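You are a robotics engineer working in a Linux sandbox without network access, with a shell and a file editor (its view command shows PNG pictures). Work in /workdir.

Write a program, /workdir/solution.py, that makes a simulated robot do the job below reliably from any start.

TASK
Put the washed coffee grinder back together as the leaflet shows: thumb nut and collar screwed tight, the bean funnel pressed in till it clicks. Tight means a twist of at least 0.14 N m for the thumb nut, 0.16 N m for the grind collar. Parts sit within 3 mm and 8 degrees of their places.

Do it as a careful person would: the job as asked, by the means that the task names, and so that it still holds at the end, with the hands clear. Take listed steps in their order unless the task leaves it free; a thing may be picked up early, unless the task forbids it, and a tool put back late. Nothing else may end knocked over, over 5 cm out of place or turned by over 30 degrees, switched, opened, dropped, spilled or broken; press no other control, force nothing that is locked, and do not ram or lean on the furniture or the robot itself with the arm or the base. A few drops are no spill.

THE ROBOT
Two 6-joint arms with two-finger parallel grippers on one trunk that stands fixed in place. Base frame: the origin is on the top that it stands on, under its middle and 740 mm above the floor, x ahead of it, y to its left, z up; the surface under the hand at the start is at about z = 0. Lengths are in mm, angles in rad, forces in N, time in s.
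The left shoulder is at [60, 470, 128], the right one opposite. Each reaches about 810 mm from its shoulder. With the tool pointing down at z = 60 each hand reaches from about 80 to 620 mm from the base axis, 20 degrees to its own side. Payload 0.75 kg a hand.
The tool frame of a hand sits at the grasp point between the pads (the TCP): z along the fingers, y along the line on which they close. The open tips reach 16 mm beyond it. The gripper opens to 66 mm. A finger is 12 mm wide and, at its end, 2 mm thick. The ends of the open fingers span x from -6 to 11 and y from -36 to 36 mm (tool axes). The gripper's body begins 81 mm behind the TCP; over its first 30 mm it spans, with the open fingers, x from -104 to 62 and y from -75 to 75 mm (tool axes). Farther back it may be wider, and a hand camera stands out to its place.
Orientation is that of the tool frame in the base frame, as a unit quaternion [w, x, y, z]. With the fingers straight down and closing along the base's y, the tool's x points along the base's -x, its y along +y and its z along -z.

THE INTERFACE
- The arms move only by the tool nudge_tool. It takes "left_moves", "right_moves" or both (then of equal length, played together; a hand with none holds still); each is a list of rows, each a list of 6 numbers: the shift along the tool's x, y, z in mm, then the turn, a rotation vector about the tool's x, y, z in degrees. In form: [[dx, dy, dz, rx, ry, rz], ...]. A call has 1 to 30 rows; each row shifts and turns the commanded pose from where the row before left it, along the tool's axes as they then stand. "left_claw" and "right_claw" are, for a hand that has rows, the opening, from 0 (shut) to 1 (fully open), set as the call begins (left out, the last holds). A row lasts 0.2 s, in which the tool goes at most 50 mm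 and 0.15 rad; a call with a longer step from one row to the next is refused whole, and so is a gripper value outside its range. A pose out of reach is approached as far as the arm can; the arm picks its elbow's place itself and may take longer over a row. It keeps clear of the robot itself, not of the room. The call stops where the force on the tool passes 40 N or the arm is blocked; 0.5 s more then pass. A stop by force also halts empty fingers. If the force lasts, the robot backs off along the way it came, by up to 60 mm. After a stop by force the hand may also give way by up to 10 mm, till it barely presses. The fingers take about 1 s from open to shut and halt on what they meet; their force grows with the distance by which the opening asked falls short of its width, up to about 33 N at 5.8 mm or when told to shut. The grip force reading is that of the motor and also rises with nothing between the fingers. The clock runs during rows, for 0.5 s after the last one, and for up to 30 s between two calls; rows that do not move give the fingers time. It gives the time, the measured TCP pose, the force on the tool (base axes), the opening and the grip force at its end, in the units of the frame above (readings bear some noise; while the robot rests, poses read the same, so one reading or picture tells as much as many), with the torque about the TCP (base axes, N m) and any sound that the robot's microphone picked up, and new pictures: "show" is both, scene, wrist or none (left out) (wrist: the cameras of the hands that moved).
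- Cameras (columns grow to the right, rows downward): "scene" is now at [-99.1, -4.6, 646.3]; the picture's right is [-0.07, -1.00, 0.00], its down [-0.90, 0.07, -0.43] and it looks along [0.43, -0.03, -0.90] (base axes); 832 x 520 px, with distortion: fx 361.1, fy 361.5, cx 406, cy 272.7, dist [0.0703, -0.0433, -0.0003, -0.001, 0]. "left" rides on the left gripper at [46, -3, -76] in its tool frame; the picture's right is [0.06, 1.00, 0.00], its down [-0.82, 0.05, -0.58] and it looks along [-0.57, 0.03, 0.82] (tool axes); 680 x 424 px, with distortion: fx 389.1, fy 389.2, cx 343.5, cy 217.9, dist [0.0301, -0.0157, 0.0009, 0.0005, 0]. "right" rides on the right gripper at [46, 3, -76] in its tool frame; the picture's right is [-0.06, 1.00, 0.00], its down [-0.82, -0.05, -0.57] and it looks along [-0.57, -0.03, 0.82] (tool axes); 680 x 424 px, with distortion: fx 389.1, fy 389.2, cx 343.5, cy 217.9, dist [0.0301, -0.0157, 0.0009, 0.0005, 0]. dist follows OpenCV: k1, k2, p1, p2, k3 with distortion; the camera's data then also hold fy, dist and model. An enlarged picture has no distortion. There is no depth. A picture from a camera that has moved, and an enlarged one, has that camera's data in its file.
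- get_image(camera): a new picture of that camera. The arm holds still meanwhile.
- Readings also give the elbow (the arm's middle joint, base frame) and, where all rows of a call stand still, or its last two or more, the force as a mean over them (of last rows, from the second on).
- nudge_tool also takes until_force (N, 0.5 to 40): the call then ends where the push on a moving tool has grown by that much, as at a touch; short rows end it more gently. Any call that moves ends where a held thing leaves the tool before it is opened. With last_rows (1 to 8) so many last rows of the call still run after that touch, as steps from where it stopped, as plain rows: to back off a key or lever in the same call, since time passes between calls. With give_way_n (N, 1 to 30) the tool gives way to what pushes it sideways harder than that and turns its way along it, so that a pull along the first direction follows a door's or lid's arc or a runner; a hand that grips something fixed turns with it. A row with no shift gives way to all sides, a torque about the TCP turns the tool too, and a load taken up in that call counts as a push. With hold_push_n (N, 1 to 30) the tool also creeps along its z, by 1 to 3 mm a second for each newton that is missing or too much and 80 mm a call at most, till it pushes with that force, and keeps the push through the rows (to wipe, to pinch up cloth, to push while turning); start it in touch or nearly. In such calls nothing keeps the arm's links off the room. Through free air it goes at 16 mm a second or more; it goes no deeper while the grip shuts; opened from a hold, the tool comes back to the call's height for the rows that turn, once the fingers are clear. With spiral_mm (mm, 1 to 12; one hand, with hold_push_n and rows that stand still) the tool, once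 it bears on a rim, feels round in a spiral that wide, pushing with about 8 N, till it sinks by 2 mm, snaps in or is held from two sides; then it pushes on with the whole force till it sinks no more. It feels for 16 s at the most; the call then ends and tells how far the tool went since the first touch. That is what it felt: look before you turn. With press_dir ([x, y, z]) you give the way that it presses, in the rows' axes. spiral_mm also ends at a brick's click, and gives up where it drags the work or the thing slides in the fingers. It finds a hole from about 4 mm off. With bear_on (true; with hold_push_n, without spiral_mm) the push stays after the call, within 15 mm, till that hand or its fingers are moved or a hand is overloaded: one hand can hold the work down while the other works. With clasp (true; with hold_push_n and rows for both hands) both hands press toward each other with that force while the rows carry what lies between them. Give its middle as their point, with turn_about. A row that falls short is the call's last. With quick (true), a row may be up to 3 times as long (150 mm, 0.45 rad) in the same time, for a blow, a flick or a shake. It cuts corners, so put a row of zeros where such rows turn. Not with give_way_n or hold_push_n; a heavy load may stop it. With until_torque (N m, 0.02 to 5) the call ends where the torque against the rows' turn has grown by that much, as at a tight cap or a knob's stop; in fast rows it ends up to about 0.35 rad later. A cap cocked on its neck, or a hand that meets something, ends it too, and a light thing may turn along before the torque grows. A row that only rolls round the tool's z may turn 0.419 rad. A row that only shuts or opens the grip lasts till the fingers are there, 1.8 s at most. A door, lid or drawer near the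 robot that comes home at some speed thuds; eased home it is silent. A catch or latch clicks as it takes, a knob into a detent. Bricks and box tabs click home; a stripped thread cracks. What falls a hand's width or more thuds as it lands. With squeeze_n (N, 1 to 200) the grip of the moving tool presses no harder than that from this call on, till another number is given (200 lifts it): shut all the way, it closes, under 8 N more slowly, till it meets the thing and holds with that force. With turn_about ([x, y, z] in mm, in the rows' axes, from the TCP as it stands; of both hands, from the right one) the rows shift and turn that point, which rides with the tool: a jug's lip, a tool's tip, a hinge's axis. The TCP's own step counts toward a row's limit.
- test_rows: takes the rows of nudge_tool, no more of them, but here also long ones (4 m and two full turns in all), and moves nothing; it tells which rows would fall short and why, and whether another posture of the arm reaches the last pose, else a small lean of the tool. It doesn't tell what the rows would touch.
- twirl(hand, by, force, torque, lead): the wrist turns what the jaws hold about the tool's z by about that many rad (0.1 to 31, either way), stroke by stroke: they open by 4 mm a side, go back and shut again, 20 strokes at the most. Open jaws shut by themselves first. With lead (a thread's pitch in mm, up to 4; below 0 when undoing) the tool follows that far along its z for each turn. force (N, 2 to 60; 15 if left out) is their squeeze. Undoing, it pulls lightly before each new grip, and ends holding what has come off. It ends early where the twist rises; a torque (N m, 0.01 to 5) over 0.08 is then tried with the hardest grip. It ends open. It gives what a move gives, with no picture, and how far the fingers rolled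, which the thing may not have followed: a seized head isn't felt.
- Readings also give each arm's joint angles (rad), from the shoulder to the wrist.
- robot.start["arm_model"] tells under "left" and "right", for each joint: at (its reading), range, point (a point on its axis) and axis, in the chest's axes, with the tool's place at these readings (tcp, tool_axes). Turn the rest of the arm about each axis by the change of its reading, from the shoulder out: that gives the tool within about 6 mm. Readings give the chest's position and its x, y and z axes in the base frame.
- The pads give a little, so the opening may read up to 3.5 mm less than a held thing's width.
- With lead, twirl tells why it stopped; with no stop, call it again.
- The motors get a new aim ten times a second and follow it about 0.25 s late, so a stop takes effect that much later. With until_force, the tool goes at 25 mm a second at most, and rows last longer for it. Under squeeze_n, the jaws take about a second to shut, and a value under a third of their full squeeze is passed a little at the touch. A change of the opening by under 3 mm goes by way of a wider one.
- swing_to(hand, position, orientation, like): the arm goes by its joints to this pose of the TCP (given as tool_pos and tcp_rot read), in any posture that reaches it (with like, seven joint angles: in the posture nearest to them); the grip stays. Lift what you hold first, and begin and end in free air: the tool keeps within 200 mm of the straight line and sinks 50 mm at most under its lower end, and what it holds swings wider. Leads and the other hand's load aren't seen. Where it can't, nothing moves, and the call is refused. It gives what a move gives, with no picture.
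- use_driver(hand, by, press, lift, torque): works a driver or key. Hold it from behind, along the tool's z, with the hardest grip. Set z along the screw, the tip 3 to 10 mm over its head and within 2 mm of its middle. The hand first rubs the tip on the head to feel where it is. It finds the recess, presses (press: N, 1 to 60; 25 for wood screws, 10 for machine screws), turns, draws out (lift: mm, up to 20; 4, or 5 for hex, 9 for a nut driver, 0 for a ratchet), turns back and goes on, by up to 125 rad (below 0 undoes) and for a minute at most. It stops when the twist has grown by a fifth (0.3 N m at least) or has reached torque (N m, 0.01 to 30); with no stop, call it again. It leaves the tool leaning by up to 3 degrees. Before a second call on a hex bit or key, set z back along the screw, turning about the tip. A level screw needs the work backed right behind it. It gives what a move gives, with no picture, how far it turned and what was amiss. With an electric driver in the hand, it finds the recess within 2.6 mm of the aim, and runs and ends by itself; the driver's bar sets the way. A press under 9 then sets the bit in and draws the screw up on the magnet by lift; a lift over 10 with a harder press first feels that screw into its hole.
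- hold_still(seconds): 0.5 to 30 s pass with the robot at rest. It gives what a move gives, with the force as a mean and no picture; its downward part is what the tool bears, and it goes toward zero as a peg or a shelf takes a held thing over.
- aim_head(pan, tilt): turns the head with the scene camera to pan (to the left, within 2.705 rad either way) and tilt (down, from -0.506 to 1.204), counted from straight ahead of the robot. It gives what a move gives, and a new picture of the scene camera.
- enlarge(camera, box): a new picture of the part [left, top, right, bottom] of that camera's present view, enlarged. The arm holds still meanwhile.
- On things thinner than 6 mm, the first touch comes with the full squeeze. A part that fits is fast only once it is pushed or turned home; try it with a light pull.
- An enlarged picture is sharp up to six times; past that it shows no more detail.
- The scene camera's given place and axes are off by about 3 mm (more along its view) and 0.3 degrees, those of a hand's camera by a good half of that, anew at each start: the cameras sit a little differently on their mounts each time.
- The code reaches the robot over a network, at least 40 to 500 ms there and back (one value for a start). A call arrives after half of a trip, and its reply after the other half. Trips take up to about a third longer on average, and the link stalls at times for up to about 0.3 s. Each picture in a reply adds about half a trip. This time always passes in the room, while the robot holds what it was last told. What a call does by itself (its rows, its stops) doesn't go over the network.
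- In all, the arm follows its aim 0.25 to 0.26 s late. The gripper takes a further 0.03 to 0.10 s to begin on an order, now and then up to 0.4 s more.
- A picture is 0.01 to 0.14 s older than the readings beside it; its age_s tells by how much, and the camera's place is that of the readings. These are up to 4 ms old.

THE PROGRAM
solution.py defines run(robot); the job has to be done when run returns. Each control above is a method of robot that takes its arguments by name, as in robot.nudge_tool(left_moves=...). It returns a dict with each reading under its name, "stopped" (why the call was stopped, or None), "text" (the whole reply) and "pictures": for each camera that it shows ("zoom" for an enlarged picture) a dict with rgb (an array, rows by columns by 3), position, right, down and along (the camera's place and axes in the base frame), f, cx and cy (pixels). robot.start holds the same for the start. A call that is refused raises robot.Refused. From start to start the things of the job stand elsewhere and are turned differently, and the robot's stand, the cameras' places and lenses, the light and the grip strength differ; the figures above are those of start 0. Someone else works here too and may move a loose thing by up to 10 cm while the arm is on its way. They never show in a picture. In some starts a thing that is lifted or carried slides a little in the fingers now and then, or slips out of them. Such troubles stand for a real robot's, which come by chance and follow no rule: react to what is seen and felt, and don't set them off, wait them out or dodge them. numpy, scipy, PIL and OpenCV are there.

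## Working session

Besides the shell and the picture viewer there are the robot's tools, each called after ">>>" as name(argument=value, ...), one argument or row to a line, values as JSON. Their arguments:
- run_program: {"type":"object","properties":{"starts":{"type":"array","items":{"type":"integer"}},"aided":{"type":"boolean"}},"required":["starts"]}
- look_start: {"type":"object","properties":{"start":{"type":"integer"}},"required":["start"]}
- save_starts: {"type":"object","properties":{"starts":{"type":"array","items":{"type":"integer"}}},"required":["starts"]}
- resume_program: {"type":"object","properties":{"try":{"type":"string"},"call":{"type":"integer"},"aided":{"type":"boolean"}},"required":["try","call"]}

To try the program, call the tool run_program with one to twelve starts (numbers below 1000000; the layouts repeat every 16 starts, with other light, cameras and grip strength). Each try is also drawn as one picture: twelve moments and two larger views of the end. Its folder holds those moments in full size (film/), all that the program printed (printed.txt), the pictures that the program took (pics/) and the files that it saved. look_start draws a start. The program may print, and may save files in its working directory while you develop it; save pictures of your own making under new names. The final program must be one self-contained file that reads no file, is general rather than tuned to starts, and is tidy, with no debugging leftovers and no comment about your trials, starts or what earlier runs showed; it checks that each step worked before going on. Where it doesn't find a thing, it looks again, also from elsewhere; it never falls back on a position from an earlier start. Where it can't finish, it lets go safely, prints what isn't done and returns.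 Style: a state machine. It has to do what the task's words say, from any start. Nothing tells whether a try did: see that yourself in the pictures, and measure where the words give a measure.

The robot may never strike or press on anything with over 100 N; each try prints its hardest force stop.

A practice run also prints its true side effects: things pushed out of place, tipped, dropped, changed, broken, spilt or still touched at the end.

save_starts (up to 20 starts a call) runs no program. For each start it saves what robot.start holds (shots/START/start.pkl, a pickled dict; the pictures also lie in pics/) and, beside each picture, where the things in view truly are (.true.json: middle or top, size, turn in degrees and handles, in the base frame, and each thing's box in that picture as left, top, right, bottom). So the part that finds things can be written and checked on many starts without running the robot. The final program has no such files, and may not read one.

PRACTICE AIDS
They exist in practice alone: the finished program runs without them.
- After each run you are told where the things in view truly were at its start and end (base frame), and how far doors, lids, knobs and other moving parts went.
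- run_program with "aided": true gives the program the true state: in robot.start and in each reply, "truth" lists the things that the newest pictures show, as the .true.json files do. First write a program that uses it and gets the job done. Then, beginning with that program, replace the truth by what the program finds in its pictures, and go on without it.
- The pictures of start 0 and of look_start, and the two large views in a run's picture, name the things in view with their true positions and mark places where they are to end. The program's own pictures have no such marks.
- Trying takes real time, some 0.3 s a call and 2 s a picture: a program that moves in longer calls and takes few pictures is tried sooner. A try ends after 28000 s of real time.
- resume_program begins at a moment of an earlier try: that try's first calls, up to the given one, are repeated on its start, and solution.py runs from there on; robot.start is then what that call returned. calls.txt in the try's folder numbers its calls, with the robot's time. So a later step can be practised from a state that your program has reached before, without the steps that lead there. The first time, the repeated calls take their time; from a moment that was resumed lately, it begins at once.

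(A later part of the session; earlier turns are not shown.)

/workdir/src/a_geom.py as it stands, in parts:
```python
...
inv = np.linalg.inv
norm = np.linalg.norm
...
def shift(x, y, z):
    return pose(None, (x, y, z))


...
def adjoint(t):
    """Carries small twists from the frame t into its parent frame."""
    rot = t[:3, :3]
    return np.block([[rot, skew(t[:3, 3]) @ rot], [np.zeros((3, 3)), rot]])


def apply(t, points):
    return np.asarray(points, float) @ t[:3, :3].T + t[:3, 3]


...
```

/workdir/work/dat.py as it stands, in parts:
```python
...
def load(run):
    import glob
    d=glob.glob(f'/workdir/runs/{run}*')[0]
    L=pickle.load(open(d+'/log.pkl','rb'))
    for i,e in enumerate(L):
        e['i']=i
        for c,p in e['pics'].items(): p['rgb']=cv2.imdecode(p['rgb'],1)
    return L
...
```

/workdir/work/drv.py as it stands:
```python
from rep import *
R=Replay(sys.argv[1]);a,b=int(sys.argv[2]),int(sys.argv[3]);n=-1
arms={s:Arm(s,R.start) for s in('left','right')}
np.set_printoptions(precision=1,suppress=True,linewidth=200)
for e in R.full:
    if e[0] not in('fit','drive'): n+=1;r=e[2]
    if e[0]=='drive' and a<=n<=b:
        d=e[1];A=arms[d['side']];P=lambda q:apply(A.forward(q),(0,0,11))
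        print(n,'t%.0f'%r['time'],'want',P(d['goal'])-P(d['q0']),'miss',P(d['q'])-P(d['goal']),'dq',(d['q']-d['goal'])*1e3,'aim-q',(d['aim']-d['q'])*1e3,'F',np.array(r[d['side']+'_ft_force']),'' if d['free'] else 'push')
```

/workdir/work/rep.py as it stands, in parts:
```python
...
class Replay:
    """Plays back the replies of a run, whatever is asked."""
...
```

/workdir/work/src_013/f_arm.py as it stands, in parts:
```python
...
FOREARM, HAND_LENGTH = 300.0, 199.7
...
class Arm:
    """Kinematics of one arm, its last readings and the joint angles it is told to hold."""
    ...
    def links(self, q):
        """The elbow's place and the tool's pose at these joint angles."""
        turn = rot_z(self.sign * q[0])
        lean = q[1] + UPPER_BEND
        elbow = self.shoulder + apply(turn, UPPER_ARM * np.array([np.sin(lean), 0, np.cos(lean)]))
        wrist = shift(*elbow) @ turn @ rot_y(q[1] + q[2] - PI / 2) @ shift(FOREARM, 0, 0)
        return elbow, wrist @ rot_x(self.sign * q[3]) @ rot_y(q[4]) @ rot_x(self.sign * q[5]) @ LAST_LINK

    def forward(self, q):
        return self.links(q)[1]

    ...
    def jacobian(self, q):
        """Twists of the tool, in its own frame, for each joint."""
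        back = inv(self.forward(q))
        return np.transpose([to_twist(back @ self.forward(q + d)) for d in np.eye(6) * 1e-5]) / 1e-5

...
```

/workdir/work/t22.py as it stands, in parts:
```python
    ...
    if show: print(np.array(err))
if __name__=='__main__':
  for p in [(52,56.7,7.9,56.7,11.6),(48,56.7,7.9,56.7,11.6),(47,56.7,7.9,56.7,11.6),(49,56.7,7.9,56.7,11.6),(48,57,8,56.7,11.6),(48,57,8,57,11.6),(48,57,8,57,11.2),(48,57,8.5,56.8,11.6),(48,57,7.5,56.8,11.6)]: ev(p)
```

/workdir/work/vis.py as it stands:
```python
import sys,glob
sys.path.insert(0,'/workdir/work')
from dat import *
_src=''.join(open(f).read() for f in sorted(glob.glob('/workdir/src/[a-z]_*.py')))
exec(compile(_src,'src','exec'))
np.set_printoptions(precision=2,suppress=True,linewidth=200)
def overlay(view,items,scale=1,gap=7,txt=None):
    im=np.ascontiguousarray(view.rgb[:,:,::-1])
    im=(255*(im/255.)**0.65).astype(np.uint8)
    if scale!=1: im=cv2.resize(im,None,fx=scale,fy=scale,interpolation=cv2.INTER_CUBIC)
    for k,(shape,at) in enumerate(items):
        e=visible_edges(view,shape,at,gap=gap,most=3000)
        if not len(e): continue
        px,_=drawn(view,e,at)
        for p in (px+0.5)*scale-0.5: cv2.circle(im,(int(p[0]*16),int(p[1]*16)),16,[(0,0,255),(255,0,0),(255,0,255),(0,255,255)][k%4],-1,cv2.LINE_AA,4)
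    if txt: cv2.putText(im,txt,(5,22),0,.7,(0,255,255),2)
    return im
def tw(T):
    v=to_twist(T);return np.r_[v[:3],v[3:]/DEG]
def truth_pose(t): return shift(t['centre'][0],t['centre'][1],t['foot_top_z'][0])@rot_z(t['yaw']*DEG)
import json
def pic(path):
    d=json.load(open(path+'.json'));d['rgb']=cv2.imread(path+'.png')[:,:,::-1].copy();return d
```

```bash
cd /workdir/work && python drv.py 014_start42 222 240; echo; python drv.py 014_start37 212 228; cat > t24.py <<'E'
from rep import *
rows=[]
for d in sorted(glob.glob('/workdir/runs/01[34]*')):
    L=pickle.load(open(d+'/log.pkl','rb'));start=L[0][2];n=-1
    for e in L:
        if e[0] not in('fit','drive'): n+=1;r=e[2]
        if e[0]=='drive' and e[1]['ok']:
            k=e[1];rows.append(dict(run=int(d.split('start')[1]),n=n,F=r[k['side']+'_ft_force'],**k))
pickle.dump(rows,open('drives.pkl','wb'));print(len(rows))
E
python t24.py
```

```text
225 t451 want [ -24.1  172.4 -120.4] miss [-8.7 -1.   3.1] dq [ 11.8 -27.8  27.3  10.4 -10.3  19. ] aim-q [-12.7  28.7 -14.   -7.2   0.7 -26.6] F [ 1.3 -0.8  3.9] 
227 t458 want [ 28.8   8.9 -65.9] miss [-1.6  1.5 -1.4] dq [ 1.5 -1.   6.4 -4.5 -0.5  9.3] aim-q [ -8.5  24.2 -14.9  -3.4  -0.9 -35.1] F [ 1.7 -1.   3.3] 
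229 t461 want [ 2.4 -2.4 -0.5] miss [-3.3  1.5  0.2] dq [ 3.9 -7.8  9.7 -3.   2.4  9.2] aim-q [-15.5  31.8 -31.4   1.5  -3.4 -42.4] F [-4.9  3.8  1.7] 
230 t463 want [ 3.3 -1.5 -0.2] miss [-1.9  0.9 -0.4] dq [ 2.3 -3.8  6.8 -1.9 -1.2  3.4] aim-q [-15.3  30.7 -32.1   1.5  -0.6 -40. ] F [-5.6  5.   1.2] 
231 t464 want [ 1.9 -0.9  0.4] miss [ 0.6 -0.8 -0.8] dq [ 1.1  2.5  0.4 -1.5 -6.6  1.2] aim-q [-14.9  25.8 -28.1   1.7   5.2 -39. ] F [-4.3  2.8  1. ] 
232 t465 want [ -0.7   0.7 -18.2] miss [ 1.1 -1.1  2.7] dq [ 1.6 -2.4 -7.8 -4.4  8.4  6.6] aim-q [-15.8  29.7 -12.    5.2  -7.4 -44.8] F [ 0.4 -1.6  4.7] 
233 t467 want [-1.1  1.1 -2.7] miss [ 1.4 -1.1  0.7] dq [ 1.1  2.4 -6.6 -4.1  2.7  7. ] aim-q [-16.   26.   -9.8   6.9  -5.4 -48.1] F [ 0.8 -1.7  3.8] 
234 t468 want [-1.4  1.1 -0.7] miss [ 1.  -0.8 -0.6] dq [ 0.8  3.5 -2.2 -2.3 -3.9  2.5] aim-q [-16.1   4.  -11.8   6.5   0.2 -46.1] F [ 4.8 -5.6 -2.8] 
235 t469 want [-1.   0.8  0.6] miss [-1.1  1.  -1.8] dq [ 0.9  0.8  5.8 -2.6 -4.1  2.5] aim-q [-16.5   5.4 -19.    7.6   5.  -47.1] F [ 7.  -7.  -2.1] 
236 t471 want [ 1.1 -1.   1.8] miss [-1.1  1.1 -1.2] dq [-0.3 -1.3  6.9  0.3 -4.7 -2.9] aim-q [-15.6   7.3 -30.2   5.7   7.1 -42.6] F [ 1.7 -0.9 -4.9] 
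238 t474 want [ 0.1  0.  30.1] miss [-2.2  1.1 -3. ] dq [-0.   2.1  8.1  4.1 -3.9 -3.1] aim-q [-15.8   4.3 -33.9  -1.    8.  -38.4] F [ 1.8 -1.2 -6.8] 
240 t481 want [  15.5 -183.2  187.1] miss [ 6.4  3.9 -3.8] dq [-13.3   7.2  -0.2  -1.8   1.6 -11.8] aim-q [  0.9  18.1 -30.    2.7   1.4 -28. ] F [-7.5 12.1 -5.8] 

214 t420 want [ -64.4  343.2 -129.4] miss [-6.7 -1.9  3.3] dq [ 11.6 -33.2  11.7  11.3  12.2  14.4] aim-q [-16.6  20.8 -10.4 -11.2 -17.5 -19.8] F [ 4.4 -2.9  1.5] 
216 t424 want [ 40.4 -27.2 -58.7] miss [-2.9  0.8 -1.2] dq [ 3.2 -4.3  8.3 -2.3  0.2 18. ] aim-q [-17.5  38.4 -16.3  -3.8 -15.3 -37.9] F [ 0.6 -0.1  3.9] 
218 t427 want [ 3.4 -1.4 -2. ] miss [-2.4  0.6 -2.9] dq [ -1.2   5.7   6.7   5.4  -3.6 -11.8] aim-q [-15.7  31.9 -29.4  -9.7 -11.7 -22.5] F [-4.7  2.3 -0.3] 
219 t428 want [ 2.4 -0.6  2.9] miss [-0.5  0.3 -0.1] dq [ 1.1 -4.7  5.4 -1.4 -5.6 -4.7] aim-q [-14.1  19.9 -30.8  -7.9  -4.9 -21.8] F [ 0.   0.6 -6.6] 
220 t430 want [  0.5  -0.  -18.9] miss [ 1.  -1.7  0.4] dq [  1.1   3.2  -4.7   6.7   0.2 -11.2] aim-q [-14.4  33.7 -14.7 -12.7 -11.8 -16.5] F [0.2 0.5 4.4] 
221 t431 want [-1.   1.7 -0.4] miss [ 1.1 -1.1  1. ] dq [ -1.   -2.1  -1.3   6.5  -2.8 -11.2] aim-q [-12.9  17.4 -15.7 -18.7  -8.9  -7.8] F [ 5.3 -3.5 -4. ] 
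222 t432 want [-1.1  1.1 -1. ] miss [-0.8  0.  -1.1] dq [ 2.9  4.8 -0.4 -3.1  1.3 10.4] aim-q [-16.4  31.3 -16.1 -11.5  -8.8 -25.3] F [0.3 0.4 2.1] 
223 t433 want [ 0.8 -0.   1.1] miss [ 0.  -0.1  1.3] dq [-1.7 -7.3  2.3  3.6 -0.4 -1.6] aim-q [-16.4  21.5 -18.6 -14.1  -7.6 -20.5] F [ 4.3 -1.5 -2.3] 
224 t435 want [-0.   0.1 -1.3] miss [-0.9  0.7 -1.9] dq [-0.9  6.1  1.9  0.1 -2.  -0.5] aim-q [-13.2  30.8 -27.2 -14.7  -5.8 -17.9] F [-4.8  1.9 -0.8] 
226 t438 want [-0.1 -0.4 30.1] miss [-0.9  1.3 -0.3] dq [-0.5 -3.   3.5 -4.6  0.9 -0.1] aim-q [-16.6  17.6 -29.5 -10.1  -8.  -18.2] F [ 0.1 -1.1 -6.4] 
228 t445 want [  37.4 -320.7  183.5] miss [ 8.  -1.7 -8.2] dq [ -9.1  28.8 -19.3  -7.4   0.6  -4.1] aim-q [ -4.3   7.7  -8.8  -4.4  -8.3 -14.1] F [-7.3 13.1 -6.1] 
4500
```

```bash
cd /workdir/work && cat > t25.py <<'E'
from rep import *
import collections
rows=pickle.load(open('drives.pkl','rb'))
first={}
for d in sorted(glob.glob('/workdir/runs/01[34]*')):
    L=[e for e in pickle.load(open(d+'/log.pkl','rb')) if e[0] not in('fit','drive')];s=int(d.split('start')[1])
    for side in('left','right'):
        first[s,side]=next((i for i,e in enumerate(L) if isinstance(e[2],dict) and (side in str(e[2].get('stopped') or '') or any(side+' hand out' in k for k in e[2]))),10**6)
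    start=L[0][2]
A=Arm('left',start)
np.set_printoptions(precision=1,suppress=True,linewidth=200)
G=[r for r in rows if r['free'] and r['n']<first[r['run'],r['side']]]
print(len(G))
def feats(r):
    q=r['q'];A.sign=-1. if r['side']=='left' else 1.
    el,T=A.links(q);w=apply(T,(0,0,-HAND_LENGTH));c=apply(T,(0,0,-120));h=np.array([np.cos(A.sign*q[0]),np.sin(A.sign*q[0]),0])
    return np.array([(el-A.shoulder)@h/300,(w-el)@h/300,(c-w)@h/80])
for j in range(6):
    S=[r for r in G if abs(r['goal'][j]-r['q0'][j])>0.03 and r['held'] is None]
    y=np.array([(r['aim']-r['q'])[j]*1e3 for r in S]);d=np.array([np.sign(r['goal'][j]-r['q0'][j]) for r in S])
    F=np.array([feats(r) for r in S])
    X=np.c_[np.ones(len(S)),d,F,F*d[:,None]]
    for XX in (X[:,:2],X[:,:5],X):
        w=np.ones(len(y))
        for it in range(8):
            b=np.linalg.lstsq(XX*w[:,None],y*w,rcond=None)[0];e=y-XX@b;w=1/np.sqrt(1+(e/4)**2)
        print(j,len(S),b,'mad %.1f'%(1.48*np.median(abs(e))),'p5/95',np.percentile(e,[2,98]))
    by=collections.defaultdict(list)
    for r,x in zip(S,e): by[r['run'],r['side']].append(x)
    print('   per run',np.array([np.median(v) for v in by.values() if len(v)>8]))
E
python t25.py
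```

```text
1994
0 368 [ 1.7 -2.2] mad 7.0 p5/95 [-14.1  27.4]
0 368 [-27.6  -1.6 -10.8  36.   -1.9] mad 6.7 p5/95 [-17.7  19.5]
0 368 [-19.6  38.4  -8.7  26.3  -2.9   6.8 -46.    3.1] mad 5.8 p5/95 [-21.7  15.1]
   per run [ -2.8  -3.2   1.2  -2.8  -3.7   1.4   2.6  -2.7  -1.2  -7.1   4.    3.3   3.5   2.1  -7.    1.2  -2.  -10.1  -0.3  -2.   -1.8   6.5  -0.4   0.1]
1 569 [-1.1  6.1] mad 6.8 p5/95 [-23.7  15.9]
1 569 [ -2.   10.4 -12.4   2.4  -7. ] mad 6.2 p5/95 [-15.1  21.9]
1 569 [ 17.4   1.8 -11.5 -20.8  -6.1   7.1   7.1   0.8] mad 5.7 p5/95 [-14.9  23. ]
   per run [ 0.7  3.5 -3.  -3.9  1.8  0.   0.1  1.7  3.3 -1.6  2.8  2.3  0.5 -3.7 -1.3  3.2  5.8  3.6 -3.9 -0.3 -0.6  1.6 -2.8 -5.9 -1.6  5.2 -0.6  1.1  0.1]
2 639 [-1.9  6. ] mad 7.0 p5/95 [-19.4  25.7]
2 639 [ 10.3   7.7  10.  -16.1  -1.7] mad 6.3 p5/95 [-20.6  20.8]
2 639 [  8.9   8.4   9.4 -14.   -1.7   1.6  -1.4   0.1] mad 6.3 p5/95 [-20.   21.4]
   per run [-0.6 -3.9  2.7  2.6 -6.8 -2.1  3.2 -2.9 -1.6  4.6 -0.8 -1.6  2.   0.8  0.1 -0.9 -4.6 -2.1  3.5  0.5 -2.3  4.6  3.4  2.   4.3 -7.7  1.9  0.9  0.2]
3 186 [ 0.9 -0.9] mad 13.5 p5/95 [-24.   17.4]
3 186 [ 17.8   1.5  11.8 -23.6  15.4] mad 11.3 p5/95 [-24.2  18.7]
3 186 [  9.6  -3.8  11.2 -15.3  17.9   3.5   4.8  -4.8] mad 12.4 p5/95 [-23.4  18.9]
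   per run [  1.6 -12.4 -10.2   6.2  -5.5]
4 668 [-0.7  2.9] mad 5.5 p5/95 [-13.5  12.1]
4 668 [ 0.8  2.8 -4.6  0.4 -6.2] mad 5.3 p5/95 [-11.7  12. ]
4 668 [-4.9 -4.8 -4.4  6.3 -6.9  1.3  7.6  0.1] mad 5.2 p5/95 [-11.7  11.4]
   per run [ 1.9  1.3 -3.6 -0.7  5.5  3.5  1.8  1.6  0.9 -1.6  3.7  0.9 -2.9 -2.8  0.4 -1.2 -0.9  0.7 -0.8 -1.6  3.1 -5.3 -1.4 -1.1 -1.1  2.9 -1.2 -1.7 -1.2]
5 465 [1.  1.3] mad 8.7 p5/95 [-17.   27.1]
5 465 [-17.9   1.2  -8.8  25.2  -7.3] mad 9.3 p5/95 [-19.1  21.4]
5 465 [-16.6  32.4  -5.8  21.4  -8.1   8.5 -36.9   2. ] mad 8.0 p5/95 [-18.1  22.8]
   per run [-0.5 -3.7 -2.4  0.7  4.2 -3.9 -1.2 -1.4  7.4  0.5 -1.3 -3.7 -3.4 -7.5  8.2 -2.5  5.4  0.8 -9.2  0.5 -3.5 -8.5  2.9 -1.3 -2.5  8.2  0.4  4.   3. ]
```

```bash
cd /workdir/work && cat > t26.py <<'E'
from rep import *
import collections
np.set_printoptions(precision=1,suppress=True,linewidth=200)
G=[]
for d in sorted(glob.glob('/workdir/runs/01[34]*')):
    L=pickle.load(open(d+'/log.pkl','rb'));s=int(d.split('start')[1]);seg={'left':0,'right':0};n=-1
    arms={k:Arm(k,L[0][2]) for k in seg}
    for e in L:
        if e[0] not in('fit','drive'):
            n+=1;r=e[2]
            for side in seg:
                if isinstance(r,dict) and (r.get('stopped') or any(side+' hand out' in k for k in r)): seg[side]+=1
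        if e[0]=='drive' and e[1]['ok'] and e[1]['free']:
            k=e[1];A=arms[k['side']];q=k['q']
            el,T=A.links(q);w=apply(T,(0,0,-HAND_LENGTH));c=apply(T,(0,0,-120));h=np.array([np.cos(A.sign*q[0]),np.sin(A.sign*q[0]),0])
            M=np.linalg.solve(A.jacobian(q),adjoint(inv(T)))
            G.append(dict(k,run=s,n=n,seg=(s,k['side'],seg[k['side']]),M=M,F=np.array([(el-A.shoulder)@h/300,(w-el)@h/300,(c-w)@h/80,(T[:3,0]@np.cross([0,0,1],h))*A.sign]),force=np.array(r[k['side']+'_ft_force'])))
pickle.dump(G,open('drives.pkl','wb'))
E
python t26.py; cat > t27.py <<'E'
import pickle,numpy as np,collections,scipy.sparse as sp,scipy.sparse.linalg as sl
np.set_printoptions(precision=1,suppress=True,linewidth=200)
G=pickle.load(open('drives.pkl','rb'))
segs=sorted({g['seg'] for g in G});ix={s:i for i,s in enumerate(segs)}
for nf in (2,5,6):
  X=[];y=[];J=[];S=[]
  for g in G:
    dq=g['goal']-g['q0']
    if np.abs(dq).max()<0.08: continue
    for j in range(6):
        if abs(dq[j])<0.03: continue
        x=np.zeros(6*len(segs)+6*nf);i=ix[g['seg']]
        x[6*i:6*i+6]=-g['M'][j]*[1,1,1,1e-3,1e-3,1e-3]*1e3
        x[6*len(segs)+nf*j:6*len(segs)+nf*(j+1)]=np.r_[1,np.sign(dq[j]),g['F'][:3],g['held'] in('bean funnel','ring burr','dosing cup','grind collar')][:nf]*([1,1,0,0,0,0][:nf] if j in(0,5) else 1)
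        X.append(x);y.append((g['aim']-g['q'])[j]*1e3);J.append(j);S.append(g['seg'])
  X,y,J=np.array(X),np.array(y),np.array(J);w=np.ones(len(y))
  P=np.r_[np.tile([1/10,1/10,1/10,1/15,1/15,1/15],len(segs)),np.full(6*nf,1/30)]*3
  for it in range(6):
    Xw=X*w[:,None];b=np.linalg.solve(Xw.T@Xw+np.diag(P**2),Xw.T@(y*w));e=y-X@b;w=1/np.sqrt(1+(e/4)**2)
  print('nf',nf)
  for j in range(6): print(j,b[6*len(segs)+nf*j:][:nf],'mad %.1f'%(1.48*np.median(abs(e[J==j]))),np.percentile(e[J==j],[2,98]))
for s in segs[:22]: print(s,b[6*ix[s]:6*ix[s]+6],sum(k==s for k in S))
E
python t27.py
```

```text
nf 2
0 [3.  0.8] mad 2.9 [-7.8  9.2]
1 [-8.3  5.1] mad 5.4 [-21.5  13.2]
2 [-8.   7.6] mad 4.3 [-16.9  18.9]
3 [-1.4  2.6] mad 2.7 [-6.7  6.5]
4 [-0.4  3.3] mad 4.3 [-10.1  11.1]
5 [1.3 2.3] mad 3.8 [-9.3 11. ]
nf 5
0 [2.  0.8 0.  0.  0. ] mad 3.0 [-7.8  9.4]
1 [-18.7  10.4 -16.3  13.5  -4.4] mad 4.4 [-11.5  22.8]
2 [  2.8   7.7   3.4 -11.2  -0.6] mad 4.2 [-16.3  19.9]
3 [ 0.1  2.6  1.3 -1.4 -0.2] mad 2.6 [-6.4  7. ]
4 [-1.5  3.1 -0.9  1.9 -5. ] mad 4.2 [-10.7  10.4]
5 [0.5 2.3 0.  0.  0. ] mad 3.9 [-9.2 10.3]
nf 6
0 [2.  0.8 0.  0.  0.  0. ] mad 3.0 [-7.8  9.4]
1 [-18.6  10.4 -16.5  13.4  -4.6   1.2] mad 4.4 [-11.3  22.9]
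2 [  3.    7.6   3.3 -11.3   0.1  -2.1] mad 4.2 [-16.3  19.9]
3 [ 0.1  2.6  1.3 -1.3 -0.2 -0.3] mad 2.6 [-6.5  7.1]
4 [-2.1  3.1 -0.9  2.4 -5.4  1.4] mad 4.1 [-10.7  10.3]
5 [0.5 2.3 0.  0.  0.  0. ] mad 3.8 [-9.2 10.3]
(32, 'left', 0) [  0.9  -4.4   5.5 -15.8  -9.7  -1.6] 100
(32, 'left', 1) [-1.8 -2.4 -2.1 -0.1  2.1  1.6] 59
(32, 'left', 2) [ 1.2 -1.9 -3.9  2.8  1.5  2.9] 37
(32, 'left', 3) [ 2.3 -3.5 -4.2  4.   6.3  5.7] 29
(32, 'right', 0) [  1.6   2.2   4.   11.7 -11.    1.6] 54
(32, 'right', 1) [  0.2   3.5   2.1  12.7 -11.4   1.3] 5
(32, 'right', 2) [  1.2  -9.6   4.   17.5 -20.1  37. ] 55
(32, 'right', 3) [  3.6  -6.3   2.9  16.8 -20.   28.1] 85
(33, 'left', 0) [  2.4  -2.4   4.1 -12.1 -11.7  -2.1] 20
(33, 'left', 1) [ -0.2  -1.9   6.  -12.3  -6.7  -2. ] 205
(33, 'right', 0) [  2.2  -0.3  -0.8  -2.8 -10.4  -0.4] 34
(33, 'right', 1) [  1.2   2.4   8.3  24.  -12.2   2.8] 262
(34, 'left', 0) [  2.1  -2.9   2.8  -8.9 -12.   -1.9] 155
(34, 'left', 1) [  0.  -10.7   6.4 -14.2  -7.2  19.5] 61
(34, 'left', 2) [  4.3 -16.6   5.  -15.7 -15.6  35.2] 105
(34, 'right', 0) [  1.6  -2.   -1.4  -3.6 -10.9   3.6] 19
(34, 'right', 2) [ 1.1 -0.7  0.9  2.  -7.4  4.3] 52
(35, 'left', 0) [ -0.1  -3.2   6.1 -16.2  -8.5  -3.2] 114
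(35, 'left', 1) [ -4.7  -8.1   5.9 -12.6  -5.7  12. ] 40
(35, 'left', 2) [  2.5 -13.2   4.9 -20.  -12.4  30.8] 56
(35, 'right', 0) [-0.2  3.1  3.7 11.3 -8.9  1.6] 52
(35, 'right', 1) [ 0.4  5.4  8.2  9.7 -4.5 -7.4] 16
```

```bash
cd /workdir/work && cat > t28.py <<'E'
from rep import *
np.set_printoptions(precision=2,suppress=True,linewidth=200)
G=pickle.load(open('drives.pkl','rb'))
A=Arm('left',Replay('014_start35').start)
for g in G:
    A.sign=-1. if g['side']=='left' else 1.
    g['Jp']=(adjoint(shift(0,0,-11))@A.jacobian(g['q']))[:3];g['T']=A.forward(g['q']);g['Jp']=g['T'][:3,:3]@g['Jp']
    g['moved']=np.abs(g['goal']-g['q0'])[:5].max()
def stats(E,name):
    E=np.array(E);mv=np.array([g['moved'] for g in G]);lat=norm(E[:,:2],axis=1);out=[]
    for lo,hi in((0,.02),(.02,.1),(.1,.5),(.5,9)):
        m=(mv>=lo)&(mv<hi);out.append('%.2f/%.2f z%.2f/%.2f'%(np.median(lat[m]),np.percentile(lat[m],90),np.median(abs(E[m,2])),np.percentile(abs(E[m,2]),90)))
    print(name,' | '.join(out))
stats([g['Jp']@(g['q']-g['goal']) for g in G],'now ')
def kf(drift,base,noise,e0=(4,20),estop=(3,20)):
    drift,base,noise=[np.array(v)*1e-3 for v in(drift,base,noise)];st={};E=[]
    for g in G:
        key=g['seg'][:2]
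        if key not in st: st[key]=dict(x=np.zeros(12),P=np.diag(np.r_[(np.array([1,10,8,2,5,2])*1e-3)**2,np.zeros(6)]),seg=None)
        s=st[key]
        if s['seg']!=g['seg']:
            e=e0 if s['seg'] is None else estop
            s['P'][6:,6:]+=adjoint(g['T'])@np.diag(np.repeat([e[0],e[1]*1e-3],3)**2)@adjoint(g['T']).T;s['seg']=g['seg']
        H=np.hstack([np.eye(6),-g['M']]);s['P'][:6,:6]+=np.diag(drift**2*g['moved']+base**2)
        inn=g['goal']+g['sag']-g['q']-H@s['x'];E.append(-g['Jp']@inn)
        K=s['P']@H.T@inv(H@s['P']@H.T+np.diag(noise**2));s['x']=s['x']+K@inn;s['P']=s['P']-K@H@s['P']
    return E
if __name__=='__main__':
  stats(kf([1,6,6,2,4,2],[.3,1,1,.5,.7,.5],[1.5,4,4,3,4,4]),'kf1 ')
  stats(kf([3,8,8,3,5,3],[.5,2,2,1,1.5,1],[1.5,4,4,3,4,4]),'kf2 ')
  stats(kf([2,4,4,2,3,2],[.3,1,1,.5,.7,.5],[1.5,4,4,3,4,4]),'kf3 ')
  stats(kf([2,8,8,2,4,2],[.3,.5,.5,.3,.3,.3],[1.5,4,4,3,4,4]),'kf4 ')
E
python t28.py
```

```text
now  0.92/1.83 z0.99/3.00 | 1.57/3.16 z2.16/7.81 | 1.72/4.15 z1.64/4.18 | 4.11/15.61 z2.56/7.31
kf1  0.93/1.80 z1.07/3.11 | 1.39/2.69 z2.07/7.78 | 1.52/3.32 z1.61/4.18 | 2.06/4.35 z3.52/7.65
kf2  0.88/1.68 z0.96/3.00 | 1.38/2.91 z2.09/7.76 | 1.59/3.41 z1.62/4.19 | 2.18/4.63 z3.59/7.83
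kf3  0.94/1.79 z1.11/3.35 | 1.38/2.72 z2.10/7.54 | 1.49/3.26 z1.52/4.17 | 2.03/4.29 z3.20/7.01
kf4  0.94/1.80 z1.05/3.08 | 1.40/2.82 z2.04/7.64 | 1.57/3.44 z1.61/4.15 | 2.12/4.47 z3.73/7.98
```

```bash
cd /workdir/work && cat > t29.py <<'E'
from t28 import *
def run(drift,base,noise,feat,e0=(4,20),estop=(3,20)):
    drift,base,noise=[np.array(v)*1e-3 for v in(drift,base,noise)];st={};I=[];W=[]
    for g in G:
        key=g['seg'][:2];Y=np.c_[g['goal']+g['sag']-g['q'],feat(g)]
        if key not in st: st[key]=dict(x=np.zeros((12,Y.shape[1])),P=np.diag(np.r_[(np.array([1,10,8,2,5,2])*1e-3)**2,np.zeros(6)]),seg=None)
        s=st[key]
        if s['seg']!=g['seg']:
            e=e0 if s['seg'] is None else estop
            s['P'][6:,6:]+=adjoint(g['T'])@np.diag(np.repeat([e[0],e[1]*1e-3],3)**2)@adjoint(g['T']).T;s['seg']=g['seg']
        H=np.hstack([np.eye(6),-g['M']]);s['P'][:6,:6]+=np.diag(drift**2*g['moved']+base**2)
        inn=Y-H@s['x'];I.append(inn);S=H@s['P']@H.T+np.diag(noise**2);W.append(inv(np.linalg.cholesky(S)))
        K=s['P']@H.T@inv(S);s['x']=s['x']+K@inn;s['P']=s['P']-K@H@s['P']
    I,W=np.array(I),np.array(W);Z=(W@I).reshape(-1,I.shape[2]);w=np.ones(len(Z))
    for it in range(6):
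        b=np.linalg.lstsq(Z[:,1:]*w[:,None],Z[:,0]*w,rcond=None)[0];e=Z[:,0]-Z[:,1:]@b;w=1/np.sqrt(1+(e/1.5)**2)
    res=I[:,:,0]-I[:,:,1:]@b
    stats([-g['Jp']@r for g,r in zip(G,res)],'   ');print('     ',b*1e3);return res
e=np.eye(6)
def f1(g): return np.diag(np.sign(g['aim']-g['goal']-g['sag']))
def f2(g): F=g['F'];return np.c_[f1(g),e[1]*F[0],e[1]*F[1],e[1]*F[2],e[2]*F[1],e[2]*F[2],e[4]*F[2]]
def f3(g): F=g['F'];s=np.sign(g['aim']-g['goal']-g['sag']);return np.c_[f2(g),e[1]*s*F[0],e[2]*s*F[1],e[1]*(g['held'] is not None),e[2]*(g['held'] is not None)]
def f4(g): F=g['F'];s=np.sign(g['aim']-g['goal']-g['sag']);return np.c_[f1(g),e[1]*F[0],e[1]*s*F[0]]
for f in(f1,f2,f3,f4):
    r=run([2,4,4,2,3,2],[.5,1.5,1.5,.7,1,.7],[1.5,4,4,3,4,4],f)
print(1.48*np.median(abs(r),0)*1e3)
E
python t29.py
```

```text
now  0.92/1.83 z0.99/3.00 | 1.57/3.16 z2.16/7.81 | 1.72/4.15 z1.64/4.18 | 4.11/15.61 z2.56/7.31
    0.88/1.70 z1.07/3.42 | 1.05/2.30 z1.68/5.89 | 1.21/2.91 z1.36/3.81 | 2.00/4.41 z3.05/7.02
      [-0.    1.6   2.85  0.42  1.32  0.76]
    0.88/1.71 z1.05/3.16 | 1.02/2.26 z1.48/5.05 | 1.17/2.86 z1.31/3.40 | 1.79/3.78 z1.37/3.74
      [  0.02   2.2    2.7    0.42   1.25   0.76 -19.98  -1.99  -6.42  -9.78   2.54  -6.26]
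    0.89/1.66 z0.90/3.26 | 0.96/2.22 z1.04/3.43 | 1.14/2.82 z0.85/2.35 | 1.78/3.78 z1.12/2.96
      [  0.02  -2.05   2.25   0.41   1.26   0.76 -14.77  -7.55  -4.08 -11.17   2.59  -6.26   8.14   0.5   -1.23  -0.31]
    0.89/1.69 z0.92/3.32 | 1.00/2.25 z1.19/3.79 | 1.15/2.93 z0.96/2.71 | 1.76/3.84 z1.19/3.46
      [  0.02  -1.71   2.75   0.42   1.3    0.75 -15.97   7.85]
[2.12 3.8  5.19 2.87 4.62 3.92]
```

```bash
cd /workdir && awk '/^#361 /,/^#385 /' runs/014_start40/trace.txt | cut -c1-190 | head -40; for s in 35 37 38 39 40 41 44 46; do echo == $s; grep -E "roll" runs/014_start$s/trace.txt | grep -B1 -A2 False | cut -c1-150; done
```

```text
#361 733s    !! {'stopped': 'stopped in row 9 (right hand): the torque grew by the amount asked; the commanded pose is now the measured one'}
#362 734s    roll -0.26 False tilt 2.6 screwed 2.6 F [-14.0, -16.8, -0.2] M [-0.3, 0.46, -0.18] gap 57.7
#362 734s -- tighten
#363 736s    roll -0.26 True tilt 2.8 screwed 3.0 F [-4.4, -2.4, 5.4] M [-0.4, 0.33, 0.03] gap 57.7
#364 737s    roll -0.23 True tilt 3.1 screwed 3.0 F [-15.5, -18.4, -2.5] M [0.11, -0.04, 0.13] gap 57.7
#365 738s    roll -0.19 True tilt 2.9 screwed 3.0 F [-18.8, -21.9, -4.7] M [-0.07, -0.38, -0.05] gap 57.7
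#366 740s    roll -0.18 True tilt 3.0 screwed 3.0 F [-10.1, -9.2, -0.1] M [-0.34, 0.17, 0.18] gap 57.7
#367 741s    roll -0.15 True tilt 3.0 screwed 3.0 F [-11.2, -11.9, 0.1] M [-0.23, -0.02, 0.13] gap 57.7
#368 742s    roll -0.13 True tilt 3.0 screwed 3.0 F [-10.4, -10.9, 0.3] M [-0.24, 0.18, 0.26] gap 57.7
#369 744s    roll -0.10 True tilt 3.0 screwed 3.0 F [-12.4, -13.0, -0.1] M [-0.25, 0.02, 0.26] gap 57.7
#370 745s    gap 70.8 -> 66.1 0.1
#371 748s -- check
#372 748s    fit grinder body  0.28 n55 s1 [-3.6 10.8 -3.5  0.9  0.5 -0.2]
#372 748s    fit ring burr  0.38 n118 s5 [-1.2  5.  22.5 -1.1 -1.5  0.4]
#372 748s    fit grind collar  0.24 n262 s1 [-0.2 -0.   0.  -0.2 -0.5  0. ]
#372 748s    fit grind collar wide 0.51 n197 s7 [ -0.8   1.5 -16.1  -6.2   0.6  -0. ]
#372 748s    seated grind collar [ -0.9   1.5 -15.9] tilt 6.2
#372 748s    TRUTH grind collar [ 0.1 -0.3] [161.0, 215.0] yaw 103.0 tilt 0 | body [370.0, -48.0, 99.0] -96.0 0
#372 748s -- reseat
#372 748s TROUBLE reseat the grind collar does not sit right
#372 748s    TRUTH grind collar [ 0.1 -0.3] [161.0, 215.0] yaw 103.0 tilt 0 | body [370.0, -48.0, 99.0] -96.0 0
#372 748s -- recover
#373 752s    gap 66.1 -> 66.1 0.1
#374 755s -- choose
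#374 755s -- survey
#382 760s    fit grinder body  0.29 n349 s3 [ 0.1  2.5  0.  -0.  -0.   0.2]
#382 760s    fit grinder body  0.82 n373 s0 [-0.  -0.  -0.1 -0.  -0.  -0. ]
#382 760s    fit grind collar  0.17 n91 s0 [-0.  -0.1  0.  -0.   0.  -0. ]
#382 760s    fit silicone seal  0.97 n71 s0 [-0.  0. -0. -0. -0. -0.]
#382 760s    fit bean funnel  0.58 n370 s0 [ 0.1 -0.  -0.1  0.   0.   0. ]
#382 760s    fit finger guard  0.73 n149 s0 [ 0.  0. -0. -0. -0.  0.]
#382 760s    fit funnel lid  0.70 n107 s0 [ 0.1 -0.  -0.1  0.   0.   0. ]
#382 760s    fit grind collar  0.71 n125 s1 [-0.8 -0.2 -7.2 -0.  -0.3 -0. ]
#382 760s    missing [] True
#382 760s -- calibrate
#382 760s -- seek
#382 760s -- choose
#382 760s -- inspect
#384 779s -- check
#385 780s    fit grinder body  0.43 n214 s1 [ 0.4 -5.  -2.8 -0.6  0.1 -0.8]
== 35
#214 406s    roll 2.84 True tilt 0.4 screwed 5.2 F [1.0, -1.5, -1.0] M [-0.01, -0.03, -0.02] gap 37.3
#219 414s    roll -1.81 False tilt 0.1 screwed 5.2 F [6.0, -9.9, 11.0] M [0.22, 0.23, -0.16] gap 22.9
#220 415s    roll -1.81 True tilt 0.1 screwed 5.9 F [4.6, -7.7, 8.4] M [0.11, 0.26, -0.01] gap 22.9
#221 416s    roll -1.83 True tilt 0.1 screwed 5.9 F [6.9, -12.7, 11.1] M [0.37, 0.09, 0.23] gap 22.9
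--
#344 666s    roll 2.86 True tilt 0.2 screwed 2.6 F [1.6, -4.7, 1.3] M [0.14, 0.0, -0.01] gap 66.1
#350 674s    roll 0.15 False tilt 0.8 screwed 2.6 F [4.8, -14.4, 6.8] M [0.3, 0.16, -0.24] gap 57.6
#351 676s    roll 0.15 True tilt 0.8 screwed 3.0 F [3.9, -10.9, 4.2] M [0.25, 0.32, -0.01] gap 57.6
#352 677s    roll 0.15 True tilt 0.8 screwed 3.0 F [1.8, -6.0, 0.2] M [0.0, 0.4, 0.21] gap 57.6
== 37
#198 390s    roll 2.84 True tilt 0.0 screwed 5.2 F [5.7, -9.6, 2.7] M [0.03, 0.04, 0.0] gap 37.4
#202 397s    roll -1.98 False tilt 0.5 screwed 5.2 F [10.8, -13.9, 1.0] M [0.29, -0.14, -0.15] gap 23.4
#203 398s    roll -1.98 True tilt 0.6 screwed 6.0 F [12.0, -18.2, 6.4] M [0.4, 0.11, 0.05] gap 23.4
#204 400s    roll -2.00 True tilt 0.6 screwed 6.0 F [4.5, -6.1, -0.9] M [0.01, 0.06, 0.17] gap 23.4
--
#294 572s    roll 2.84 True tilt 0.6 screwed 2.6 F [6.3, -9.5, 5.1] M [0.21, 0.03, 0.0] gap 66.0
#300 581s    roll 0.13 False tilt 0.4 screwed 2.6 F [-2.5, 4.8, -0.2] M [-0.19, 0.09, -0.26] gap 57.6
#301 582s    roll 0.13 True tilt 0.4 screwed 3.0 F [-3.1, 5.7, -0.1] M [-0.23, 0.04, 0.0] gap 57.6
#302 584s    roll 0.13 True tilt 0.4 screwed 3.0 F [-3.3, 4.4, 0.3] M [-0.26, 0.01, 0.26] gap 57.6
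== 38
#245 506s    roll -2.83 True tilt 2.5 screwed 5.2 F [4.6, 7.5, 4.5] M [-0.22, 0.14, -0.02] gap 37.2
#251 517s    roll 1.76 False tilt 2.5 screwed 5.2 F [13.7, 16.5, 9.7] M [-0.45, 0.4, -0.09] gap 22.6
#252 518s    roll 1.76 True tilt 2.6 screwed 5.9 F [-7.8, -8.2, -11.1] M [0.15, -0.01, 0.2] gap 22.6
#253 520s    roll 1.78 True tilt 2.6 screwed 5.9 F [11.0, 12.7, 4.4] M [-0.34, 0.4, 0.27] gap 22.6
--
#379 805s    roll -2.86 True tilt 4.4 screwed 2.6 F [-5.8, -6.8, -4.4] M [0.12, -0.06, 0.01] gap 66.0
#384 813s    roll -0.36 False tilt 2.3 screwed 2.6 F [-19.7, -21.7, -13.6] M [0.11, -0.12, -0.18] gap 57.8
#385 814s    roll -0.36 True tilt 2.3 screwed 3.0 F [-11.1, -12.1, -5.3] M [0.01, 0.05, 0.14] gap 57.8
#386 816s    roll -0.34 True tilt 2.3 screwed 3.0 F [-1.6, -2.7, 1.3] M [-0.27, 0.22, 0.29] gap 58.1
== 39
#278 597s    roll -2.84 True tilt 2.9 screwed 5.2 F [3.9, 3.6, 1.8] M [-0.06, 0.03, -0.04] gap 37.4
#284 607s    roll 1.55 False tilt 2.2 screwed 5.2 F [-0.9, 1.3, -5.4] M [0.2, 0.08, -0.22] gap 22.4
#285 609s    roll 1.55 True tilt 2.2 screwed 5.9 F [2.4, 4.9, -4.3] M [0.0, 0.21, 0.08] gap 22.4
#286 610s    roll 1.57 True tilt 2.1 screwed 5.9 F [10.3, 14.8, 4.4] M [-0.43, 0.21, 0.2] gap 22.4
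--
#369 789s    roll -2.87 True tilt 3.6 screwed 2.6 F [-1.7, -2.4, -2.8] M [0.06, -0.08, -0.01] gap 66.0
#374 796s    roll -0.13 False tilt 3.1 screwed 2.6 F [-1.0, -0.3, 0.9] M [-0.06, 0.34, -0.33] gap 58.2
#375 798s    roll -0.13 True tilt 3.1 screwed 3.0 F [1.8, 0.5, 2.5] M [0.03, 0.37, 0.02] gap 58.2
#376 799s    roll -0.13 True tilt 3.0 screwed 3.0 F [-11.7, -15.3, -5.2] M [0.34, -0.07, 0.18] gap 58.2
== 40
#247 501s    roll -2.84 True tilt 3.7 screwed 5.2 F [-7.0, -8.8, -6.5] M [0.24, -0.06, 0.02] gap 37.4
#252 510s    roll 2.25 False tilt 3.0 screwed 5.2 F [16.8, 21.0, 9.4] M [-0.11, 0.31, -0.03] gap 22.8
#253 511s    roll 2.25 True tilt 3.2 screwed 6.0 F [4.6, 5.1, -3.3] M [0.08, -0.13, 0.18] gap 22.8
#254 512s    roll 2.28 True tilt 3.1 screwed 6.0 F [4.0, 3.5, -3.5] M [0.13, -0.08, 0.32] gap 22.8
--
#355 724s    roll -2.86 True tilt 3.5 screwed 2.6 F [7.9, 10.6, 6.2] M [-0.28, 0.09, -0.04] gap 66.1
#362 734s    roll -0.26 False tilt 2.6 screwed 2.6 F [-14.0, -16.8, -0.2] M [-0.3, 0.46, -0.18] gap 57.7
#363 736s    roll -0.26 True tilt 2.8 screwed 3.0 F [-4.4, -2.4, 5.4] M [-0.4, 0.33, 0.03] gap 57.7
#364 737s    roll -0.23 True tilt 3.1 screwed 3.0 F [-15.5, -18.4, -2.5] M [0.11, -0.04, 0.13] gap 57.7
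== 41
#207 426s    roll 2.84 True tilt 0.5 screwed 5.2 F [-0.7, 0.7, -2.3] M [-0.13, -0.07, -0.03] gap 37.4
#211 433s    roll -1.75 False tilt 1.0 screwed 5.2 F [5.2, -3.8, -0.8] M [-0.17, -0.13, -0.17] gap 23.6
#212 434s    roll -1.76 True tilt 1.1 screwed 5.9 F [13.5, -14.7, 6.7] M [0.36, 0.12, 0.02] gap 23.4
#213 436s    roll -1.78 True tilt 1.1 screwed 5.9 F [4.8, -4.3, -5.4] M [0.13, -0.03, 0.09] gap 23.4
--
#312 630s    roll 2.86 True tilt 0.5 screwed 2.6 F [-2.2, 4.2, -3.4] M [-0.11, -0.01, -0.02] gap 65.9
#320 642s    roll 0.06 False tilt 0.2 screwed 2.6 F [4.9, -7.6, 8.9] M [0.34, 0.17, -0.25] gap 58.3
#321 644s    roll 0.06 True tilt 0.4 screwed 3.0 F [-6.3, 8.6, -0.6] M [-0.16, -0.26, -0.01] gap 58.3
#322 646s    roll 0.06 True tilt 0.4 screwed 3.0 F [-3.0, 3.0, -0.8] M [0.0, -0.19, 0.26] gap 58.3
== 44
#259 513s    roll -2.84 True tilt 0.7 screwed 6.1 F [-1.9, -2.4, -4.3] M [0.15, -0.22, -0.03] gap 37.4
#264 519s    roll -2.42 False tilt 0.8 screwed 6.1 F [0.8, 0.9, -6.0] M [0.27, -0.24, -0.2] gap 22.2
#265 520s    roll -2.42 True tilt 0.8 screwed 6.1 F [4.7, 6.9, -2.7] M [0.06, -0.13, 0.03] gap 22.2
#266 522s    roll -2.40 True tilt 0.7 screwed 6.1 F [5.9, 8.4, -0.1] M [0.08, -0.13, 0.19] gap 22.2
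--
#376 748s    roll -2.87 True tilt 0.3 screwed 2.6 F [4.7, 6.8, 2.3] M [-0.01, 0.13, 0.03] gap 66.0
#381 756s    roll 0.04 False tilt 0.5 screwed 2.6 F [-7.1, -4.0, 1.7] M [-0.27, 0.1, -0.17] gap 57.6
#382 757s    roll 0.04 True tilt 0.4 screwed 3.0 F [-3.4, 0.4, 6.1] M [-0.42, 0.16, 0.05] gap 57.6
#383 758s    roll 0.07 True tilt 0.2 screwed 3.0 F [-2.5, 0.8, 5.1] M [-0.37, 0.15, 0.16] gap 57.6
--
#388 765s    roll 0.21 True tilt 0.2 screwed 3.0 F [-2.7, -1.5, 1.5] M [-0.3, 0.25, 0.25] gap 57.6
#390 767s    roll 0.58 False tilt 0.6 screwed 3.1 F [-9.0, -9.7, -8.7] M [0.46, -0.17, -0.17] gap 57.6
#391 768s    roll 0.58 True tilt 0.6 screwed 3.2 F [1.9, 4.4, 2.0] M [-0.25, 0.04, 0.09] gap 57.6
#392 770s    roll 0.60 True tilt 0.6 screwed 3.2 F [-3.8, -2.9, -5.1] M [-0.02, -0.22, 0.2] gap 57.6
== 46
#234 492s    roll 2.83 True tilt 7.0 screwed 5.2 F [0.4, -1.2, -0.6] M [-0.07, -0.05, -0.02] gap 37.8
#242 505s    roll -1.38 False tilt 7.6 screwed 5.2 F [9.5, -12.4, 6.1] M [0.35, 0.37, -0.23] gap 23.0
#243 506s    roll -1.38 True tilt 7.4 screwed 5.9 F [3.3, -2.9, 0.1] M [0.2, 0.39, 0.01] gap 23.0
#244 508s    roll -1.40 True tilt 7.3 screwed 5.9 F [-12.1, 13.3, -6.9] M [-0.07, 0.09, 0.12] gap 23.0
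--
#332 690s    roll 2.87 True tilt 8.1 screwed 2.6 F [-8.0, 9.0, -5.8] M [-0.15, -0.13, 0.03] gap 65.9
#340 702s    roll -0.05 False tilt 8.3 screwed 2.6 F [11.5, -13.2, 8.4] M [0.32, 0.07, -0.16] gap 58.5
#341 704s    roll -0.05 True tilt 8.3 screwed 3.1 F [-2.7, 1.7, -0.2] M [0.06, -0.25, 0.1] gap 58.5
#342 705s    roll -0.06 True tilt 8.3 screwed 3.1 F [9.3, -11.2, 6.9] M [0.17, 0.19, 0.21] gap 58.5
```

```bash
cd /workdir && sed -n '255,266p;374,384p' runs/014_start44/calls.txt | cut -c1-220; awk '/^#377 /,/^#400 /' runs/014_start44/trace.txt | cut -c1-170 | grep -v "^.*fit" | head -30
```

```text
255 503.1 s nudge_tool
256 504.2 s nudge_tool
257 508.4 s nudge_tool
258 509.4 s nudge_tool
259 513.1 s nudge_tool
260 514.3 s nudge_tool
261 515.5 s nudge_tool
262 517.0 s nudge_tool
263 518.1 s nudge_tool
264 518.9 s nudge_tool
265 520.3 s nudge_tool
266 521.6 s nudge_tool
374 743.7 s nudge_tool
375 744.7 s nudge_tool
376 748.5 s nudge_tool
377 749.7 s nudge_tool
378 750.8 s nudge_tool
379 752.4 s nudge_tool
380 754.8 s nudge_tool
381 755.6 s nudge_tool
382 757.0 s nudge_tool
383 758.3 s nudge_tool
384 759.7 s nudge_tool
```

```bash
cd /workdir && cat > solution.py <<'E'
import numpy as np
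def run(robot):
    r=robot.start;q=r['right_joint angles'][-1]
    def show(r,tag=''):
        t={x['name']:x for x in r.get('truth',[])}
        print(tag,'q %.3f'%r['right_joint angles'][-1],'Mz',r['right_moment'][2],'F',r['right_ft_force'],'z',r['right_tool_pos'][2],[(t[n]['yaw'],t[n]['centre'][:2] if 'body' in n else t[n]['foot_top_z'][0]) for n in('grind collar','grinder body') if n in t],r.get('heard') or '',r['stopped'] or '')
    n=8;Z=[[0]*6]*2
    show(robot.nudge_tool(right_moves=[[0,0,0,0,0,np.degrees(-0.45-q)/n]]*n+Z,show='scene'))
    for i in range(22):
        show(robot.nudge_tool(right_moves=[[0,0,0,0,0,2.3]]+Z,**({'show':'scene'} if i%2 else {})))
    show(robot.nudge_tool(right_moves=[[0,0,3,0,0,0]]*2+Z,show='scene'),'push')
    for i in range(8):
        show(robot.nudge_tool(right_moves=[[0,0,0,0,0,1.5]]+Z,**({'show':'scene'} if i%2 else {})))
E
```

```text
(no output)
```

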